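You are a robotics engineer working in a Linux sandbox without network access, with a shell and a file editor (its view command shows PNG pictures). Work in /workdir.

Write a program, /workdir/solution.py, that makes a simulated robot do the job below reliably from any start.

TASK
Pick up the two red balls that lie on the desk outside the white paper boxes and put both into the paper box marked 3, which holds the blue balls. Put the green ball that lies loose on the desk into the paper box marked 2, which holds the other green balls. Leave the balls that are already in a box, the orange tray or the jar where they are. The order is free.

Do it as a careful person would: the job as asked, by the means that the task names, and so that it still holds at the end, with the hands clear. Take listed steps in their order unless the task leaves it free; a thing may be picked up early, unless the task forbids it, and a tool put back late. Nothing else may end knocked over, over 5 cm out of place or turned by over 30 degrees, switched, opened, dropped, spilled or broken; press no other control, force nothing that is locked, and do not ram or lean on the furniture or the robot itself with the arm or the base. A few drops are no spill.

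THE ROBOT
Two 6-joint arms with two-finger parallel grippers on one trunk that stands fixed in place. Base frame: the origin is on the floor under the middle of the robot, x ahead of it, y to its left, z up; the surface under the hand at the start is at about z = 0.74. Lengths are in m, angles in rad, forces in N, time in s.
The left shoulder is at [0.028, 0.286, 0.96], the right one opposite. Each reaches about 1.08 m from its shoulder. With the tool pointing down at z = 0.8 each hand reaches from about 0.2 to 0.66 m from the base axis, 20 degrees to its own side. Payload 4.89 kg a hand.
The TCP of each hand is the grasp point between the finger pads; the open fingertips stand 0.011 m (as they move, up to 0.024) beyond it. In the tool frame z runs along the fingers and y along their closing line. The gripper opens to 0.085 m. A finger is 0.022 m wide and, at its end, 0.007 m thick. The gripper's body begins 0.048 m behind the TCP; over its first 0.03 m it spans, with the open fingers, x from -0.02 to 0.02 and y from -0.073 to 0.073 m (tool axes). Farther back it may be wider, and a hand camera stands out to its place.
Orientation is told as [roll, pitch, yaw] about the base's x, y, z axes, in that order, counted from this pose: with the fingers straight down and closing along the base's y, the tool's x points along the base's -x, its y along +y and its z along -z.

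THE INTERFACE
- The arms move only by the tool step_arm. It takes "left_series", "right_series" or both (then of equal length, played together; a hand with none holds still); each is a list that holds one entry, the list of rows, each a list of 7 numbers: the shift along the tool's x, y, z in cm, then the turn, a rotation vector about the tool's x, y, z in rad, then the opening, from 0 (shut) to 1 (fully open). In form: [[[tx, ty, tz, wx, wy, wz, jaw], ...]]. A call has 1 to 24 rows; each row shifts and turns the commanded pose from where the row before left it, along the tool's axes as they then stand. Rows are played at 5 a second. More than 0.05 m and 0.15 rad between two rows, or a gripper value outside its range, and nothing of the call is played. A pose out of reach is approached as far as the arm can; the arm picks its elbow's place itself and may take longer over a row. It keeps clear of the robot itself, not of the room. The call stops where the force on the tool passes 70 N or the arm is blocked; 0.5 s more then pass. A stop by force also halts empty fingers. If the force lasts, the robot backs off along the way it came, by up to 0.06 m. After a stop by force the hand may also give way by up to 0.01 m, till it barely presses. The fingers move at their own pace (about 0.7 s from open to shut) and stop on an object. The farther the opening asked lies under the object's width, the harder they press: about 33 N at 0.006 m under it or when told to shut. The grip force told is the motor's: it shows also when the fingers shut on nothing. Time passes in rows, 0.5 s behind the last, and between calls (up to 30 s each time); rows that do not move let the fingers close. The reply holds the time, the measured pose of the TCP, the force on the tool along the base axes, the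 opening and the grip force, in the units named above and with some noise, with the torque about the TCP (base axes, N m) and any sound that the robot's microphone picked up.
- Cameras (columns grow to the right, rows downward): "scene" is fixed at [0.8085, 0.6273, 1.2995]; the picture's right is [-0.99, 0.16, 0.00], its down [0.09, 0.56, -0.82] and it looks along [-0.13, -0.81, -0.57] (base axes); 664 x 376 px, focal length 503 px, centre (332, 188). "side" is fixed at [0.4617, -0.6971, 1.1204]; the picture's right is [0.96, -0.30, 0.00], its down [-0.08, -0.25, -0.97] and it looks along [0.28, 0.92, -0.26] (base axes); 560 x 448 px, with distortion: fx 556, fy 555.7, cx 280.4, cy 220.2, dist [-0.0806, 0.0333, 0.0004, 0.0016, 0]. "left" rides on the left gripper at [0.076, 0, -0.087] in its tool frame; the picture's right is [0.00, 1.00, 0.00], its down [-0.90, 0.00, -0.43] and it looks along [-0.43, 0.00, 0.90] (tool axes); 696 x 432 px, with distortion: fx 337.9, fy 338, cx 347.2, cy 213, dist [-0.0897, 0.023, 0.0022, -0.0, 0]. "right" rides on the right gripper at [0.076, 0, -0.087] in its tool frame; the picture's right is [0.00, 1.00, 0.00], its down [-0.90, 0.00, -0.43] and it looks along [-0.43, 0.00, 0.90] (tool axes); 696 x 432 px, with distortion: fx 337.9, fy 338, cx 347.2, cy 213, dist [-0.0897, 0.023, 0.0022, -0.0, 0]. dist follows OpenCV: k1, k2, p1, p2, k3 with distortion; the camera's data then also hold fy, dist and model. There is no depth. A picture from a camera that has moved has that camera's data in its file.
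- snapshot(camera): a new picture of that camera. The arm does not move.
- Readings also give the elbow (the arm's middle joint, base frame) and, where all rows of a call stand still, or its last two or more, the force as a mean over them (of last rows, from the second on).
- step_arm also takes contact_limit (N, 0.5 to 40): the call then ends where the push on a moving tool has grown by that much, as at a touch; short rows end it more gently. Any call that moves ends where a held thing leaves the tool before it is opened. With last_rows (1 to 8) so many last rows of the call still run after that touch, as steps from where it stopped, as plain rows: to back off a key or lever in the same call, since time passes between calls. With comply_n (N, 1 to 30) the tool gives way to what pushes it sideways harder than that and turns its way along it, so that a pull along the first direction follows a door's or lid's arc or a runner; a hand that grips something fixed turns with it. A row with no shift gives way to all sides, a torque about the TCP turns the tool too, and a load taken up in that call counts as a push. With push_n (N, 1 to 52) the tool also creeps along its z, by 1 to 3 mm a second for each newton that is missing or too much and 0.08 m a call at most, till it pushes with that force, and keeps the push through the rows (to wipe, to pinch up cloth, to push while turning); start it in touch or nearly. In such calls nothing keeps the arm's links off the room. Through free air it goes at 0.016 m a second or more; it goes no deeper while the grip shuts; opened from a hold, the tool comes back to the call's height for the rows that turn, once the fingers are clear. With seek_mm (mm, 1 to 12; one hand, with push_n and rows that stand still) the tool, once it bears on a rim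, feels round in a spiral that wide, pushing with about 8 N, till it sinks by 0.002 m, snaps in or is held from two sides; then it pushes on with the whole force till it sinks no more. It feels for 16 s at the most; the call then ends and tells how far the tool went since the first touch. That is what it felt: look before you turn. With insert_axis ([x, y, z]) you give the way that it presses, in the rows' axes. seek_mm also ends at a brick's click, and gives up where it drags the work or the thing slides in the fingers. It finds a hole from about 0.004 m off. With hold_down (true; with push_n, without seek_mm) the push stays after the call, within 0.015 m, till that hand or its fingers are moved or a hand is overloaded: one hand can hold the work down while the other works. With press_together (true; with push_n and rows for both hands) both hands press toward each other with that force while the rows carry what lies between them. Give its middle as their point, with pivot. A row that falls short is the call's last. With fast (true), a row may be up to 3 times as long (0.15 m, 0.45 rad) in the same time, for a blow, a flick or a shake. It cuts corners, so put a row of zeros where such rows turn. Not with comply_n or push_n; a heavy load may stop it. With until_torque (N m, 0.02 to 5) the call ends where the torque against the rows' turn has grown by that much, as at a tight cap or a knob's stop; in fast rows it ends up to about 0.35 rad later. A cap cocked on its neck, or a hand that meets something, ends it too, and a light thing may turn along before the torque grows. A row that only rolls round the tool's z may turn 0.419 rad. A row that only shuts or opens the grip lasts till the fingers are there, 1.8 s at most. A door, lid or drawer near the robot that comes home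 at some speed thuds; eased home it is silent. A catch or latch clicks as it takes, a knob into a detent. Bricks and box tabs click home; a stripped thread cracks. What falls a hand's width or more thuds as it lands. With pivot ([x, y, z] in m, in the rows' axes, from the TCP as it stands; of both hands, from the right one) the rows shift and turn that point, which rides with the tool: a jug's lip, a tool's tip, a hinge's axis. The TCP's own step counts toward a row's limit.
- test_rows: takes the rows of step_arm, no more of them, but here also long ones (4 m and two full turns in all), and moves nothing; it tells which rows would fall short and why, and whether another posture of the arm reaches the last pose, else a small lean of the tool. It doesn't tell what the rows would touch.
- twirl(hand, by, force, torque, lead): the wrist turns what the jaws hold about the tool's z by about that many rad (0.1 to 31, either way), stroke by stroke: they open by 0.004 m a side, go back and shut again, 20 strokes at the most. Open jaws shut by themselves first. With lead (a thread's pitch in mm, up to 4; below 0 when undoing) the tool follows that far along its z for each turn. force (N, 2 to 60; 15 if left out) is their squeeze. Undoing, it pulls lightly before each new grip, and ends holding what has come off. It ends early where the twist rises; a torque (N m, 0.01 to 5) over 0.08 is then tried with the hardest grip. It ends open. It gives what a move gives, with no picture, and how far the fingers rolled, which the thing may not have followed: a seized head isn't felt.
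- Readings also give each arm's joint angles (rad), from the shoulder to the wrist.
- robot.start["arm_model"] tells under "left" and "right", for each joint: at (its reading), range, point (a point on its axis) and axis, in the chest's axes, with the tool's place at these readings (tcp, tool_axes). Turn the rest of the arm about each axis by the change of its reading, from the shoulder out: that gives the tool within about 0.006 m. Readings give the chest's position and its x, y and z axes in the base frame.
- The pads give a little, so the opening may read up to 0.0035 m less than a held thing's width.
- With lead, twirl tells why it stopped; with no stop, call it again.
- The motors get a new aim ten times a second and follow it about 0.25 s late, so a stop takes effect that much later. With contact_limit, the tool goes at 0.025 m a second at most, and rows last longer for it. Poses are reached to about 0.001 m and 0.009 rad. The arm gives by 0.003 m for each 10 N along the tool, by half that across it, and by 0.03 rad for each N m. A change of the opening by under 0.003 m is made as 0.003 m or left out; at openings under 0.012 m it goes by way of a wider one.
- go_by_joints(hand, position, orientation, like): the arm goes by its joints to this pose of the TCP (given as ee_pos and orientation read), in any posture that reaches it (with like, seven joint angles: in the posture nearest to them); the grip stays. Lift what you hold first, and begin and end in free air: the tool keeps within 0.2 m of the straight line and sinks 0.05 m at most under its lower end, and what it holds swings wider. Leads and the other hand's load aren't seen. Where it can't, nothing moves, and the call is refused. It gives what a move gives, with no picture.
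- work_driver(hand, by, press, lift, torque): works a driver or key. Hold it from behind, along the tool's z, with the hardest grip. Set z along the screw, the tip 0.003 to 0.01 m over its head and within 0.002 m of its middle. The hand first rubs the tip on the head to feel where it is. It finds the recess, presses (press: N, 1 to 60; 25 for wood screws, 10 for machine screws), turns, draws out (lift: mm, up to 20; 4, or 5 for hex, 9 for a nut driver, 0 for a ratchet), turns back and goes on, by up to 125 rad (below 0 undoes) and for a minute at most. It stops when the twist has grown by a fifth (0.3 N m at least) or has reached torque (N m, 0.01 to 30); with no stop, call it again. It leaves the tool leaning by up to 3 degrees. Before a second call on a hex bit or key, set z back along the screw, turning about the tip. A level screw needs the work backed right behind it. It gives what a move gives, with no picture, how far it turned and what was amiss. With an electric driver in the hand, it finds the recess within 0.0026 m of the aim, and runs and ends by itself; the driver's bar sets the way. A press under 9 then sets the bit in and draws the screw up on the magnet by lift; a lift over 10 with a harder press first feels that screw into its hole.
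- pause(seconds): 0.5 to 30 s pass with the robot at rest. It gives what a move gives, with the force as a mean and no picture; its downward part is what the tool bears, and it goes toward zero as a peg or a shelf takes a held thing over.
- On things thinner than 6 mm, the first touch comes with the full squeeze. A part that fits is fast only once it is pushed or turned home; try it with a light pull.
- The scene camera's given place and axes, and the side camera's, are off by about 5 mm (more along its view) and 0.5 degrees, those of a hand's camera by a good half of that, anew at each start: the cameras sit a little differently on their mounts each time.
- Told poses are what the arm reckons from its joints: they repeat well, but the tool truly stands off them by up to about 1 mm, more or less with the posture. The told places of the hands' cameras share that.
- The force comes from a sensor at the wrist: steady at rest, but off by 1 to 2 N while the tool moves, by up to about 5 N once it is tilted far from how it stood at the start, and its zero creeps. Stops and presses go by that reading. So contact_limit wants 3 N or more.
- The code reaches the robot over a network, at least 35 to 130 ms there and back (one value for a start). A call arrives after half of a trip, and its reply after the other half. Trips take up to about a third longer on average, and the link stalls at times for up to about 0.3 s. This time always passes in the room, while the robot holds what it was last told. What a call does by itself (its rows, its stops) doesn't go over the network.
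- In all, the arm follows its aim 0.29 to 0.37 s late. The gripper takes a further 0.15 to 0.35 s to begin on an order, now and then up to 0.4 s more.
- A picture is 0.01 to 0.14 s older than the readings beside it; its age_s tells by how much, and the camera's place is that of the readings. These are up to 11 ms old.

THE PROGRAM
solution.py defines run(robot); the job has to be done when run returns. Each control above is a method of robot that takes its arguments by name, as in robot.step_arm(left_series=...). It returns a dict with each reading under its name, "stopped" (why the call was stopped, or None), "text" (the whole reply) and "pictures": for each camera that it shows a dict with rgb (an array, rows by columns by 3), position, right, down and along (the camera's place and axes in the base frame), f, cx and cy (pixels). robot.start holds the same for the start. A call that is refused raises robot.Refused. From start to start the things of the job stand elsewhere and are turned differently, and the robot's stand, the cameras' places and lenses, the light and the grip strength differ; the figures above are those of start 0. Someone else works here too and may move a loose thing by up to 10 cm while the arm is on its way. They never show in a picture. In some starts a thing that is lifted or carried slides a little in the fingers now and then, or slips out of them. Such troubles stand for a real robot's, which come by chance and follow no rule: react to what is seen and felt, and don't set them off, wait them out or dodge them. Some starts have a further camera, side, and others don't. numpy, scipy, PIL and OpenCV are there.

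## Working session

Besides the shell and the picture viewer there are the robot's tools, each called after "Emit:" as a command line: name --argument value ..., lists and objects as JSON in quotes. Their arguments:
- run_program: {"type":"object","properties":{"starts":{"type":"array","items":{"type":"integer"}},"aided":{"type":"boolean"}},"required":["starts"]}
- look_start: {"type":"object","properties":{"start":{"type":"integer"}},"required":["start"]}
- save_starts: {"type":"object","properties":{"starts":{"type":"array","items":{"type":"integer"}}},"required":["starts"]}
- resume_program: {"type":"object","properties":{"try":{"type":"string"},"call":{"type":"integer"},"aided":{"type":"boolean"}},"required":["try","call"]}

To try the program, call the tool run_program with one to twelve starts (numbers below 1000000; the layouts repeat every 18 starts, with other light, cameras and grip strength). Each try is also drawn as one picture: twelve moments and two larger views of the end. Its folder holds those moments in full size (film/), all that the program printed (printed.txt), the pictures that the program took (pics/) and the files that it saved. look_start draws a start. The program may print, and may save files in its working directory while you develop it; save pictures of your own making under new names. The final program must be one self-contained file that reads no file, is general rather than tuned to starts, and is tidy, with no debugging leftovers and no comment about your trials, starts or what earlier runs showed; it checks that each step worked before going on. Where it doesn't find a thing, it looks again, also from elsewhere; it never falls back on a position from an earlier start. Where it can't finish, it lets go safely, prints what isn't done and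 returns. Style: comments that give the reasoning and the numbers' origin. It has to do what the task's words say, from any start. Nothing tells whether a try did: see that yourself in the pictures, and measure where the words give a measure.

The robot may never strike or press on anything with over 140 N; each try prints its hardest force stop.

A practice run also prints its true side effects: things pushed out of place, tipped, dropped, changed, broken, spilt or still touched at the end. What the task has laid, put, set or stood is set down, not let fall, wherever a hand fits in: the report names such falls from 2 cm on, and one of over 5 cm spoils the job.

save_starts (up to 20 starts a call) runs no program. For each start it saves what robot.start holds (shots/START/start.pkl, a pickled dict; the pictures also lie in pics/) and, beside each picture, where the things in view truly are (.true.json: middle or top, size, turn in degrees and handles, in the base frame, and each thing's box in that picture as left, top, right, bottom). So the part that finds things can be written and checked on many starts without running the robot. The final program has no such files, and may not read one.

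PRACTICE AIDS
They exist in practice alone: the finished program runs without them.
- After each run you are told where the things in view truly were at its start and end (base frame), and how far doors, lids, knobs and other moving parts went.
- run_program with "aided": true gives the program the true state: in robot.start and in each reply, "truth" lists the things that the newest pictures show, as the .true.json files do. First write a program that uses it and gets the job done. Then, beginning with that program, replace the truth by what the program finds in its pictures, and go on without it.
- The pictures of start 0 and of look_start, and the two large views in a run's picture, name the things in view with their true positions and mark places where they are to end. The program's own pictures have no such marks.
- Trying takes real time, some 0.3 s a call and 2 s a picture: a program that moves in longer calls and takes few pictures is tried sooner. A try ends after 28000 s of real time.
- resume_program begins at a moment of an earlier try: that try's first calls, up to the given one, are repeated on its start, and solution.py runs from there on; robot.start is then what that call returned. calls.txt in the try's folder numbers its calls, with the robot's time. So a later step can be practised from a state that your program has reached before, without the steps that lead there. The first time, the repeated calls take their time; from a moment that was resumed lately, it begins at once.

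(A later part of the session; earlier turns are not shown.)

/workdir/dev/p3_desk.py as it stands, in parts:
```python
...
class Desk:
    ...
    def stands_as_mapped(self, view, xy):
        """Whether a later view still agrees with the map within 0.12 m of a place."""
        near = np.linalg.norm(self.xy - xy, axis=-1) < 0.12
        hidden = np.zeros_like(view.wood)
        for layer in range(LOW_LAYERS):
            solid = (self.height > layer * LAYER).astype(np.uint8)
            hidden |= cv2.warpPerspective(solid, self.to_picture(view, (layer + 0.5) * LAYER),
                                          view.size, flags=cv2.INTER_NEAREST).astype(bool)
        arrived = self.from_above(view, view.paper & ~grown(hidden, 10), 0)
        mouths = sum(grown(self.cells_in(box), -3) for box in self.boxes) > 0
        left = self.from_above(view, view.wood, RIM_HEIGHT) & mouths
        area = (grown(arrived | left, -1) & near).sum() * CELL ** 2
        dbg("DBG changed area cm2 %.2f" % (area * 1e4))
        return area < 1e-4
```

Emit:
run_program --starts '[1,7,9,10,11,15]'

```text
start 1: the program ran to its end; ended at 214 s after 101 calls; force stops 0; side effects: none; picture: runs/006_start1/film.png
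truly, at the start (base frame, m): ball middle [0.761, 0.172, 0.748], turned -23.0 degrees; paper box middle [0.886, 0.128, 0.764], turned -135.0 degrees; ball middle [0.82, -0.089, 0.748], turned 45.0 degrees; ball middle [0.842, -0.013, 0.748], turned 65.0 degrees; paper box middle [0.723, 0.063, 0.764], turned -155.0 degrees; plastic bag middle [0.634, -0.424, 0.886]; large gear wheel middle [0.622, -0.385, 0.825], turned -90.0 degrees; joining pin middle [0.725, -0.372, 0.824], turned 24.0 degrees; insulating tape roll middle [0.663, -0.252, 0.749], turned -90.0 degrees; small model wheel middle [0.725, -0.403, 0.831], turned -90.0 degrees; small gear wheel middle [0.687, -0.418, 0.825], turned -90.0 degrees; paper box middle [0.674, -0.094, 0.763], turned -145.0 degrees; ball middle [0.642, -0.09, 0.749], turned -90.0 degrees; whiteboard marker middle [0.692, -0.321, 0.749], turned -76.0 degrees; three-hole strut middle [0.752, -0.406, 0.826], turned -86.0 degrees; marker cap middle [0.746, -0.309, 0.748], turned -76.0 degrees
truly, at the end (base frame, m): ball middle [0.865, 0.143, 0.749], turned 10.0 degrees; paper box middle [0.886, 0.128, 0.764], turned -135.0 degrees; ball middle [0.904, 0.115, 0.749], turned 46.0 degrees; ball middle [0.725, 0.059, 0.749], turned 66.0 degrees; paper box middle [0.723, 0.063, 0.764], turned -155.0 degrees; plastic bag middle [0.634, -0.424, 0.886]; large gear wheel middle [0.622, -0.385, 0.825], turned -90.0 degrees; small gear wheel middle [0.687, -0.418, 0.825], turned -90.0 degrees; small model wheel middle [0.725, -0.403, 0.831], turned -90.0 degrees; sorting tray middle [0.727, -0.528, 0.84], turned -86.0 degrees; square axle middle [0.792, -0.4, 0.834], turned -154.0 degrees; bent strut middle [0.742, -0.561, 0.836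], turned 91.0 degrees; parts tub middle [0.727, -0.528, 0.805], turned -86.0 degrees; whiteboard marker middle [0.692, -0.321, 0.749], turned -76.0 degrees; four-hole strut middle [0.811, -0.415, 0.834], turned 7.0 degrees; insulating tape roll middle [0.663, -0.252, 0.749], turned -90.0 degrees
truly, parts that move: pen button slides from 0 (shut) to 6 (open) mm: -0 at the start, -0 to -0 on the way, -0 at the end; grave key slides from 0 (shut) to 3 (open) mm: -0 at the start, -0 to -0 on the way, -0 at the end; escape key slides from 0 (shut) to 3 (open) mm: -0 at the start, -0 to -0 on the way, -0 at the end

start 7: the program ran to its end; ended at 200 s after 100 calls; force stops 0; side effects: none; picture: runs/006_start7/film.png
truly, at the start (base frame, m): ball middle [0.91, -0.074, 0.748], turned 54.0 degrees; paper box middle [0.886, 0.128, 0.764], turned -135.0 degrees; ball middle [0.874, -0.07, 0.748], turned -77.0 degrees; ball middle [0.911, -0.013, 0.748], turned -89.0 degrees; paper box middle [0.723, 0.063, 0.764], turned -155.0 degrees; plastic bag middle [0.634, -0.424, 0.886]; large gear wheel middle [0.622, -0.385, 0.825], turned -90.0 degrees; joining pin middle [0.725, -0.372, 0.824], turned 24.0 degrees; insulating tape roll middle [0.663, -0.252, 0.749], turned -90.0 degrees; small model wheel middle [0.725, -0.403, 0.831], turned -90.0 degrees; small gear wheel middle [0.687, -0.418, 0.825], turned -90.0 degrees; paper box middle [0.674, -0.094, 0.763], turned -145.0 degrees; whiteboard marker middle [0.692, -0.321, 0.749], turned -76.0 degrees; three-hole strut middle [0.752, -0.406, 0.826], turned -86.0 degrees; ball middle [0.642, -0.09, 0.749], turned -90.0 degrees; marker cap middle [0.746, -0.309, 0.748], turned -76.0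 degrees
truly, at the end (base frame, m): ball middle [0.864, 0.152, 0.749], turned 77.0 degrees; paper box middle [0.886, 0.128, 0.764], turned -135.0 degrees; ball middle [0.899, 0.11, 0.749], turned -86.0 degrees; ball middle [0.722, 0.057, 0.749], turned -79.0 degrees; paper box middle [0.723, 0.063, 0.764], turned -155.0 degrees; plastic bag middle [0.634, -0.424, 0.886]; large gear wheel middle [0.622, -0.385, 0.825], turned -90.0 degrees; sorting tray middle [0.727, -0.528, 0.84], turned -86.0 degrees; whiteboard marker middle [0.692, -0.321, 0.749], turned -76.0 degrees; parts tub middle [0.727, -0.528, 0.805], turned -86.0 degrees; insulating tape roll middle [0.663, -0.252, 0.749], turned -90.0 degrees; ballpoint pen middle [0.659, 0.113, 0.745], turned 108.0 degrees; pen button middle [0.604, 0.097, 0.745], slid to -0.0 (shut 0.0, open 0.006); control key middle [0.858, -0.325, 0.759], slid to -0.0 (shut 0.0, open 0.003); ball middle [0.642, -0.09, 0.749], turned -90.0 degrees; paper box middle [0.674, -0.094, 0.763], turned -145.0 degrees
truly, parts that move: monitor input button slides from 0 (shut) to 1 (open) mm: -0 at the start, -0 to -0 on the way, -0 at the end; escape key slides from 0 (shut) to 3 (open) mm: -0 at the start, -0 to -0 on the way, -0 at the end; grave key slides from 0 (shut) to 3 (open) mm: -0 at the start, -0 to -0 on the way, -0 at the end; pen button slides from 0 (shut) to 6 (open) mm: -0 at the start, -0 to -0 on the way, -0 at the end; control key slides from 0 (shut) to 3 (open) mm: -0 at the start, -0 to -0 on the way, -0 at the end

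start 9: the program ran to its end; ended at 214 s after 101 calls; force stops 0; side effects: none; picture: runs/006_start9/film.png
truly, at the start (base frame, m): ball middle [0.97, -0.065, 0.748], turned 91.0 degrees; paper box middle [0.886, 0.128, 0.764], turned -135.0 degrees; ball middle [0.854, -0.057, 0.748], turned 138.0 degrees; ball middle [0.886, -0.053, 0.748], turned 6.0 degrees; paper box middle [0.723, 0.063, 0.764], turned -155.0 degrees; plastic bag middle [0.634, -0.424, 0.886]; large gear wheel middle [0.622, -0.385, 0.825], turned -90.0 degrees; joining pin middle [0.725, -0.372, 0.824], turned 24.0 degrees; small gear wheel middle [0.687, -0.418, 0.825], turned -90.0 degrees; joining pin middle [0.743, -0.362, 0.824], turned 70.0 degrees; small model wheel middle [0.725, -0.403, 0.831], turned -90.0 degrees; insulating tape roll middle [0.663, -0.252, 0.749], turned -90.0 degrees; three-hole strut middle [0.752, -0.406, 0.826], turned -86.0 degrees; three-hole strut middle [0.788, -0.379, 0.826], turned -8.0 degrees; whiteboard marker middle [0.692, -0.321, 0.749], turned -76.0 degrees; square axle middle [0.792, -0.4, 0.834], turned -154.0 degrees
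truly, at the end (base frame, m): ball middle [0.861, 0.149, 0.749], turned 58.0 degrees; paper box middle [0.886, 0.128, 0.764], turned -135.0 degrees; ball middle [0.903, 0.114, 0.749], turned 136.0 degrees; ball middle [0.723, 0.056, 0.749], turned 45.0 degrees; paper box middle [0.723, 0.063, 0.764], turned -155.0 degrees; plastic bag middle [0.634, -0.424, 0.886]; large gear wheel middle [0.622, -0.385, 0.825], turned -90.0 degrees; sorting tray middle [0.727, -0.528, 0.84], turned -86.0 degrees; whiteboard marker middle [0.692, -0.321, 0.749], turned -76.0 degrees; parts tub middle [0.727, -0.528, 0.805], turned -86.0 degrees; insulating tape roll middle [0.663, -0.252, 0.749], turned -90.0 degrees; marker cap middle [0.746, -0.309, 0.748], turned -76.0 degrees; ballpoint pen middle [0.659, 0.113, 0.745], turned 108.0 degrees; pen button middle [0.604, 0.097, 0.745], slid to -0.0 (shut 0.0, open 0.006); control key middle [0.858, -0.325, 0.759], slid to -0.0 (shut 0.0, open 0.003); ball middle [0.642, -0.09, 0.749], turned -90.0 degrees
truly, parts that move: grave key slides from 0 (shut) to 3 (open) mm: -0 at the start, -0 to -0 on the way, -0 at the end; escape key slides from 0 (shut) to 3 (open) mm: -0 at the start, -0 to -0 on the way, -0 at the end; tab key slides from 0 (shut) to 3 (open) mm: -0 at the start, -0 to -0 on the way, -0 at the end; monitor input button slides from 0 (shut) to 1 (open) mm: -0 at the start, -0 to -0 on the way, -0 at the end; caps lock key slides from 0 (shut) to 3 (open) mm: -0 at the start, -0 to -0 on the way, -0 at the end; monitor dimmer button slides from 0 (shut) to 1 (open) mm: -0 at the start, -0 to -0 on the way, -0 at the end; pen button slides from 0 (shut) to 6 (open) mm: -0 at the start, -0 to -0 on the way, -0 at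 the end; control key slides from 0 (shut) to 3 (open) mm: -0 at the start, -0 to -0 on the way, -0 at the end

start 10: the program ran to its end; ended at 213 s after 102 calls; force stops 0; side effects: none; picture: runs/006_start10/film.png
truly, at the start (base frame, m): ball middle [0.84, -0.158, 0.748], turned 97.0 degrees; paper box middle [0.936, 0.079, 0.764], turned -135.0 degrees; ball middle [0.963, -0.051, 0.748], turned 27.0 degrees; ball middle [0.869, -0.123, 0.748], turned 24.0 degrees; paper box middle [0.773, 0.013, 0.764], turned -155.0 degrees; plastic bag middle [0.684, -0.474, 0.886]; large gear wheel middle [0.672, -0.435, 0.825], turned -90.0 degrees; small model wheel middle [0.775, -0.453, 0.831], turned -90.0 degrees; insulating tape roll middle [0.713, -0.302, 0.749], turned -90.0 degrees; joining pin middle [0.793, -0.412, 0.824], turned 70.0 degrees; whiteboard marker middle [0.742, -0.371, 0.749], turned -76.0 degrees; three-hole strut middle [0.802, -0.456, 0.826], turned -86.0 degrees; ball middle [0.692, -0.139, 0.749], turned -90.0 degrees; paper box middle [0.724, -0.144, 0.763], turned -145.0 degrees; pen button middle [0.654, 0.047, 0.745], slid to -0.0 (shut 0.0, open 0.006); square axle middle [0.842, -0.45, 0.834], turned -154.0 degrees
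truly, at the end (base frame, m): ball middle [0.956, 0.066, 0.749], turned 57.0 degrees; paper box middle [0.936, 0.079, 0.764], turned -135.0 degrees; ball middle [0.909, 0.101, 0.749], turned 30.0 degrees; ball middle [0.773, 0.006, 0.749], turned 14.0 degrees; paper box middle [0.773, 0.013, 0.764], turned -155.0 degrees; plastic bag middle [0.684, -0.474, 0.886]; large gear wheel middle [0.672, -0.435, 0.825], turned -90.0 degrees; small model wheel middle [0.775, -0.453, 0.831], turned -90.0 degrees; joining pin middle [0.793, -0.412, 0.824], turned 70.0 degrees; insulating tape roll middle [0.713, -0.302, 0.749], turned -90.0 degrees; whiteboard marker middle [0.742, -0.371, 0.749], turned -76.0 degrees; sorting tray middle [0.777, -0.578, 0.84], turned -86.0 degrees; square axle middle [0.842, -0.45, 0.834], turned -154.0 degrees; parts tub middle [0.777, -0.578, 0.805], turned -86.0 degrees; ball middle [0.692, -0.139, 0.749], turned -90.0 degrees; paper box middle [0.724, -0.144, 0.763], turned -145.0 degrees
truly, parts that move: pen button slides from 0 (shut) to 6 (open) mm: -0 at the start, -0 to -0 on the way, -0 at the end; escape key slides from 0 (shut) to 3 (open) mm: -0 at the start, -0 to -0 on the way, -0 at the end; grave key slides from 0 (shut) to 3 (open) mm: -0 at the start, -0 to -0 on the way, -0 at the end; control key slides from 0 (shut) to 3 (open) mm: -0 at the start, -0 to -0 on the way, -0 at the end; tab key slides from 0 (shut) to 3 (open) mm: -0 at the start, -0 to -0 on the way, -0 at the end

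start 11: the program ran to its end; ended at 205 s after 101 calls; force stops 0; side effects: none; picture: runs/006_start11/film.png
truly, at the start (base frame, m): ball middle [0.9, -0.027, 0.748], turned 157.0 degrees; paper box middle [0.936, 0.078, 0.764], turned -135.0 degrees; ball middle [0.942, -0.119, 0.748], turned -151.0 degrees; ball middle [0.935, -0.054, 0.748], turned 139.0 degrees; paper box middle [0.773, 0.013, 0.764], turned -155.0 degrees; plastic bag middle [0.684, -0.474, 0.886]; large gear wheel middle [0.672, -0.435, 0.825], turned -90.0 degrees; joining pin middle [0.775, -0.422, 0.824], turned 24.0 degrees; joining pin middle [0.793, -0.412, 0.824], turned 70.0 degrees; small model wheel middle [0.775, -0.453, 0.831], turned -90.0 degrees; small gear wheel middle [0.737, -0.468, 0.825], turned -90.0 degrees; three-hole strut middle [0.802, -0.456, 0.826], turned -86.0 degrees; three-hole strut middle [0.838, -0.429, 0.826], turned -8.0 degrees; insulating tape roll middle [0.713, -0.303, 0.749], turned -90.0 degrees; square axle middle [0.842, -0.451, 0.834], turned -154.0 degrees; joining pin middle [0.856, -0.434, 0.832], turned -35.0 degrees
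truly, at the end (base frame, m): ball middle [0.956, 0.064, 0.749], turned 95.0 degrees; paper box middle [0.936, 0.078, 0.764], turned -135.0 degrees; ball middle [0.911, 0.103, 0.749], turned -151.0 degrees; ball middle [0.772, 0.008, 0.749], turned -152.0 degrees; paper box middle [0.773, 0.013, 0.764], turned -155.0 degrees; plastic bag middle [0.684, -0.474, 0.886]; large gear wheel middle [0.672, -0.435, 0.825], turned -90.0 degrees; small gear wheel middle [0.737, -0.468, 0.825], turned -90.0 degrees; small model wheel middle [0.775, -0.453, 0.831], turned -90.0 degrees; insulating tape roll middle [0.713, -0.303, 0.749], turned -90.0 degrees; whiteboard marker middle [0.742, -0.371, 0.749], turned -76.0 degrees; sorting tray middle [0.777, -0.578, 0.84], turned -86.0 degrees; square axle middle [0.842, -0.451, 0.834], turned -154.0 degrees; four-hole strut middle [0.861, -0.465, 0.834], turned 7.0 degrees; parts tub middle [0.777, -0.578, 0.805], turned -86.0 degrees; bent strut middle [0.792, -0.611, 0.836], turned 91.0 degrees
truly, parts that move: pen button slides from 0 (shut) to 6 (open) mm: -0 at the start, -0 to -0 on the way, -0 at the end; escape key slides from 0 (shut) to 3 (open) mm: -0 at the start, -0 to -0 on the way, -0 at the end; grave key slides from 0 (shut) to 3 (open) mm: -0 at the start, -0 to -0 on the way, -0 at the end

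start 15: the program ran to its end; ended at 213 s after 101 calls; force stops 0; side effects: none; picture: runs/006_start15/film.png
truly, at the start (base frame, m): ball middle [0.968, -0.075, 0.748], turned -67.0 degrees; paper box middle [0.936, 0.078, 0.764], turned -135.0 degrees; ball middle [0.89, -0.134, 0.748], turned 4.0 degrees; ball middle [0.951, -0.129, 0.748], turned -135.0 degrees; paper box middle [0.773, 0.013, 0.764], turned -155.0 degrees; plastic bag middle [0.684, -0.474, 0.886]; large gear wheel middle [0.672, -0.435, 0.825], turned -90.0 degrees; small gear wheel middle [0.737, -0.468, 0.825], turned -90.0 degrees; joining pin middle [0.775, -0.422, 0.824], turned 24.0 degrees; small model wheel middle [0.775, -0.453, 0.831], turned -90.0 degrees; joining pin middle [0.793, -0.412, 0.824], turned 70.0 degrees; three-hole strut middle [0.802, -0.456, 0.826], turned -86.0 degrees; three-hole strut middle [0.838, -0.429, 0.826], turned -8.0 degrees; square axle middle [0.842, -0.451, 0.834], turned -154.0 degrees; joining pin middle [0.838, -0.461, 0.829], turned 6.0 degrees; joining pin middle [0.856, -0.434, 0.832], turned -35.0 degrees
truly, at the end (base frame, m): ball middle [0.92, 0.109, 0.749], turned -76.0 degrees; paper box middle [0.936, 0.078, 0.764], turned -135.0 degrees; ball middle [0.947, 0.063, 0.749], turned 3.0 degrees; ball middle [0.77, 0.008, 0.749], turned -136.0 degrees; paper box middle [0.773, 0.013, 0.764], turned -155.0 degrees; plastic bag middle [0.684, -0.474, 0.886]; large gear wheel middle [0.672, -0.435, 0.825], turned -90.0 degrees; small gear wheel middle [0.737, -0.468, 0.825], turned -90.0 degrees; joining pin middle [0.775, -0.422, 0.824], turned 24.0 degrees; small model wheel middle [0.775, -0.453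, 0.831], turned -90.0 degrees; joining pin middle [0.793, -0.412, 0.824], turned 70.0 degrees; insulating tape roll middle [0.713, -0.303, 0.749], turned -90.0 degrees; whiteboard marker middle [0.742, -0.371, 0.749], turned -76.0 degrees; sorting tray middle [0.777, -0.578, 0.84], turned -86.0 degrees; square axle middle [0.842, -0.451, 0.834], turned -154.0 degrees; joining pin middle [0.856, -0.434, 0.832], turned -35.0 degrees
truly, parts that move: pen button slides from 0 (shut) to 6 (open) mm: -0 at the start, -0 to -0 on the way, -0 at the end; escape key slides from 0 (shut) to 3 (open) mm: -0 at the start, -0 to -0 on the way, -0 at the end; grave key slides from 0 (shut) to 3 (open) mm: -0 at the start, -0 to -0 on the way, -0 at the end; tab key slides from 0 (shut) to 3 (open) mm: -0 at the start, -0 to -0 on the way, -0 at the end; one key slides from 0 (shut) to 3 (open) mm: -0 at the start, -0 to -0 on the way, -0 at the end; caps lock key slides from 0 (shut) to 3 (open) mm: -0 at the start, -0 to -0 on the way, -0 at the end; monitor input button slides from 0 (shut) to 1 (open) mm: -0 at the start, -0 to -0 on the way, -0 at the end; monitor dimmer button slides from 0 (shut) to 1 (open) mm: -0 at the start, -0 to -0 on the way, -0 at the end
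```

```bash
cd /workdir; for s in 1 7 9 10 11 15; do echo == $s; grep -E "plan|changed|aim|SURPRISE|shut|touch" runs/006_start$s/log.txt | sed 's/DBG //; s/stopped in row.*//; s/array//g' | tr '\n' '|' | sed 's/|plan/\nplan/g; s/changed area cm2/ch/g'; echo; done
```

```text
== 1
plan green [ 0.842 -0.013] right y1.17 t0.00 room 12.0 y1.19 t0.00 room 7.2 [0.724 0.059 0.766]|ch 0.40|aim mm [([ 0.6, -0.6])] [ 0.8 -0.9]|touch [ 0.0004 -0.0002 -0.0014] [ 0.  -0.7  1.1] |shut 0.0147 31.9 [ 0.4 -1.   0.2]|ch 0.00|touch [ 0.0001  0.0002 -0.0004] [ 0.1 -0.8  1.3] 
plan red [ 0.821 -0.09 ] left y-0.80 t-0.06 room 12.0 y-0.79 t0.00 room 5.3 [0.904 0.115 0.766]|ch 0.00|aim mm [([-1. ,  1.2])] [-0.8  1.5]|touch [ 0.0004  0.0006 -0.0018] [-0.3  0.2  0.9] |shut 0.0154 32.1 [-0.1  0.1  0. ]|ch 0.00|touch [-0.0005 -0.0001  0.0003] [0.2 0.  1. ] 
plan red [0.761 0.172] left y1.76 t0.00 room 12.0 y2.34 t0.00 room 3.5 [0.864 0.143 0.766]|ch 0.00|aim mm [([-0.8,  0.9])] [-0.8  0.7]|touch [ 0.0008 -0.     -0.0016] [ 0.2 -0.1  0.8] |shut 0.0154 31.4 [-0.1  0.2  0.1]|ch 0.00|touch [ 0.0009 -0.     -0.0002] [0.2 0.4 0.5] |
== 7
plan green [ 0.91  -0.014] right y1.02 t-0.18 room 12.0 y1.19 t0.00 room 7.5 [0.724 0.057 0.766]|ch 0.12|aim mm [([-0.7,  0.1])] [-0.7 -0.7]|touch [ 0.0006  0.0001 -0.0019] [ 0.4 -0.3  1. ] |shut 0.0151 22.3 [ 0.1 -0.3  0.8]|ch 0.00|touch [-0.0007  0.0006  0.0015] [-0.2 -0.1  1. ] 
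plan red [ 0.873 -0.072] left y-0.64 t-0.18 room 7.2 y-0.79 t0.00 room 6.2 [0.9   0.109 0.766]|ch 0.00|aim mm [([0.6, 1.8])] [0.8 1.5]|touch [-0.      0.0004 -0.002 ] [ 0.  -0.2  0.9] |shut 0.0151 21.5 [-0.4  0.1  0.5]|ch 0.00|touch [ 0.0005 -0.0001 -0.0006] [-0.6  0.3  1.6] 
plan red [ 0.909 -0.076] left y-1.23 t-0.42 room 12.0 y-0.78 t0.00 room 3.5 [0.868 0.149 0.766]|ch 0.00|aim mm [([1.7, 1.4])] [1.  1.2]|touch [-0.0001  0.0001 -0.0015] [-0.9  0.   1.4] |shut 0.0151 21.8 [-0.2  0.   0.7]|ch 0.00|touch [-0.0003 -0.0006 -0.0009] [-0.1  0.2  0.8] |
== 9
plan green [ 0.885 -0.053] right y0.51 t0.00 room 9.2 y1.19 t0.00 room 7.9 [0.724 0.057 0.766]|ch 0.40|aim mm [([0.1, 1.8])] [-0.2  0.7]|touch [-0.0001  0.0003 -0.0019] [0.2 0.  0.5] |shut 0.0152 21.6 [ 0.3 -0.5 -0.3]|ch 0.00|touch [-0.0003 -0.     -0.0005] [ 0.2 -0.3  1.3] 
plan red [ 0.853 -0.057] left y2.36 t0.06 room 12.0 y2.33 t0.00 room 6.9 [0.904 0.113 0.766]|ch 0.00|aim mm [([-0.1, -1.6])] [-0.2 -0.5]|touch [ 0.0004 -0.0005 -0.002 ] [-0.2 -0.5  1. ] |shut 0.0152 22.1 [ 0.1  0.  -0.2]|ch 0.00|touch [ 0.0001 -0.      0.0001] [ 0.1 -0.3  0.7] 
plan red [ 0.969 -0.065] left y-0.24 t-0.54 room 10.8 y-0.79 t0.00 room 3.5 [0.864 0.145 0.766]|ch 0.00|aim mm [([-0. , -0.1])] [ 0.1 -0.5]|touch [-0.0001  0.0003 -0.0018] [-0.8  0.3 -0.5] |shut 0.0152 22.3 [-1.  -0.4 -1. ]|ch 0.00|touch [0.0001 0.0002 0.0021] [ 0.  -0.3  1.4] |
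== 10
plan green [ 0.869 -0.124] right y-1.73 t0.00 room 12.0 y-1.90 t0.00 room 7.2 [0.773 0.005 0.766]|ch 0.52|aim mm [([ 0.4, -0.4])] [ 0.2 -0.4]|touch [-0.0004 -0.0001 -0.0013] [ 0.8 -0.2  0.1] |shut 0.0154 28.9 [ 0.4 -0.4  0.3]|ch 0.00|touch [-0.0006 -0.0002  0.0001] [ 0.5 -0.4  0.6] 
plan red [ 0.84  -0.159] left y-0.14 t-0.30 room 11.9 y-0.83 t-0.24 room 6.5 [0.956 0.066 0.768]|ch 0.00|aim mm [([-0. ,  1.5])] [-0.6  1.1]|touch [ 0.0001  0.     -0.0014] [0.5 0.2 0.8] |shut 0.0154 28.6 [0.6 0.2 0. ]|ch 0.00|touch [-0.0001 -0.0005 -0.0006] [0.9 0.1 0.5] 
plan red [ 0.963 -0.052] left y2.41 t0.54 room 12.0 y2.41 t0.00 room 3.5 [0.913 0.097 0.766]|ch 0.00|aim mm [([-0. ,  0.5])] [-0.7  0.5]|touch [-0.0001 -0.0003 -0.0016] [ 1.  -0.1  0.4] |shut 0.0154 28.9 [ 1.7 -0.2 -0.6]|ch 0.00|touch [0.     0.0003 0.0014] [-0.5  0.1  1. ] |
== 11
plan green [ 0.935 -0.054] right y0.01 t-0.18 room 12.0 y1.23 t0.00 room 7.5 [0.772 0.007 0.766]|ch 0.16|aim mm [([-1.4,  0.5])] [-0.7 -0.4]|touch [-0.0002  0.0003 -0.0018] [ 0.3 -1.1  0.7] |shut 0.0152 21.8 [ 0.2 -1.1  0. ]|ch 0.00|touch [0.0006 0.0005 0.0014] [0.2 0.2 1.1] 
plan red [ 0.9   -0.027] left y0.25 t-0.24 room 12.0 y-0.83 t-0.24 room 6.5 [0.954 0.065 0.768]|ch 0.00|aim mm [([ 0.5, -0.3])] [1.  0.2]|touch [-0.0002  0.     -0.0017] [0.  0.2 0.8] |shut 0.0152 21.9 [-0.2  0.5  0.1]|ch 0.00|touch [ 0.0004  0.     -0.0004] [0.9 0.3 0.7] 
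plan red [ 0.941 -0.119] left y-0.66 t-0.54 room 8.6 y-0.71 t0.00 room 3.5 [0.916 0.099 0.766]|ch 0.00|aim mm [([ 0.7, -0. ])] [1.3 0.4]|touch [ 0.0003 -0.0006 -0.0014] [1.4 0.6 0.6] |shut 0.0152 21.8 [ 0.9  0.4 -0.3]|ch 0.00|touch [ 0.0003 -0.0002  0.0014] [ 0.3 -0.7  0.7] |
== 15
plan green [ 0.951 -0.128] right y-1.99 t0.12 room 7.9 y-2.01 t0.00 room 7.5 [0.772 0.009 0.766]|ch 0.28|aim mm [([ 0.5, -0.5])] [ 0.6 -0.1]|touch [ 0.0005 -0.0004 -0.0014] [-1.5 -1.   0.6] |shut 0.0154 42.6 [-0.5 -0.2 -0.1]|ch 0.00|touch [-0.0003  0.0002  0.0001] [-0.2 -0.5  2.2] 
plan red [ 0.89  -0.133] left y-0.81 t-0.42 room 12.0 y-0.83 t-0.18 room 5.7 [0.947 0.062 0.768]|ch 0.00|aim mm [([-1. , -0.8])] [-0.6  0.7]|touch [-0.0003  0.0003 -0.0015] [ 0.3 -0.1  0.6] |shut 0.0154 42.8 [ 0.3 -0.2 -0.7]|ch 0.00|touch [-0.      0.001   0.0018] [0.3 1.1 0.3] 
plan red [ 0.968 -0.074] left y-0.73 t-0.54 room 12.0 y-0.83 t0.00 room 3.5 [0.924 0.105 0.766]|ch 0.00|aim mm [([-0.1, -1.2])] [-0.7  0.5]|touch [ 0.0005 -0.0001 -0.0011] [-0.3 -0.7  0.4] |shut 0.0154 42.4 [-0.5 -0.2 -0.5]|ch 0.00|touch [0.     0.0005 0.002 ] [-0.2  0.4  1.3] |
```

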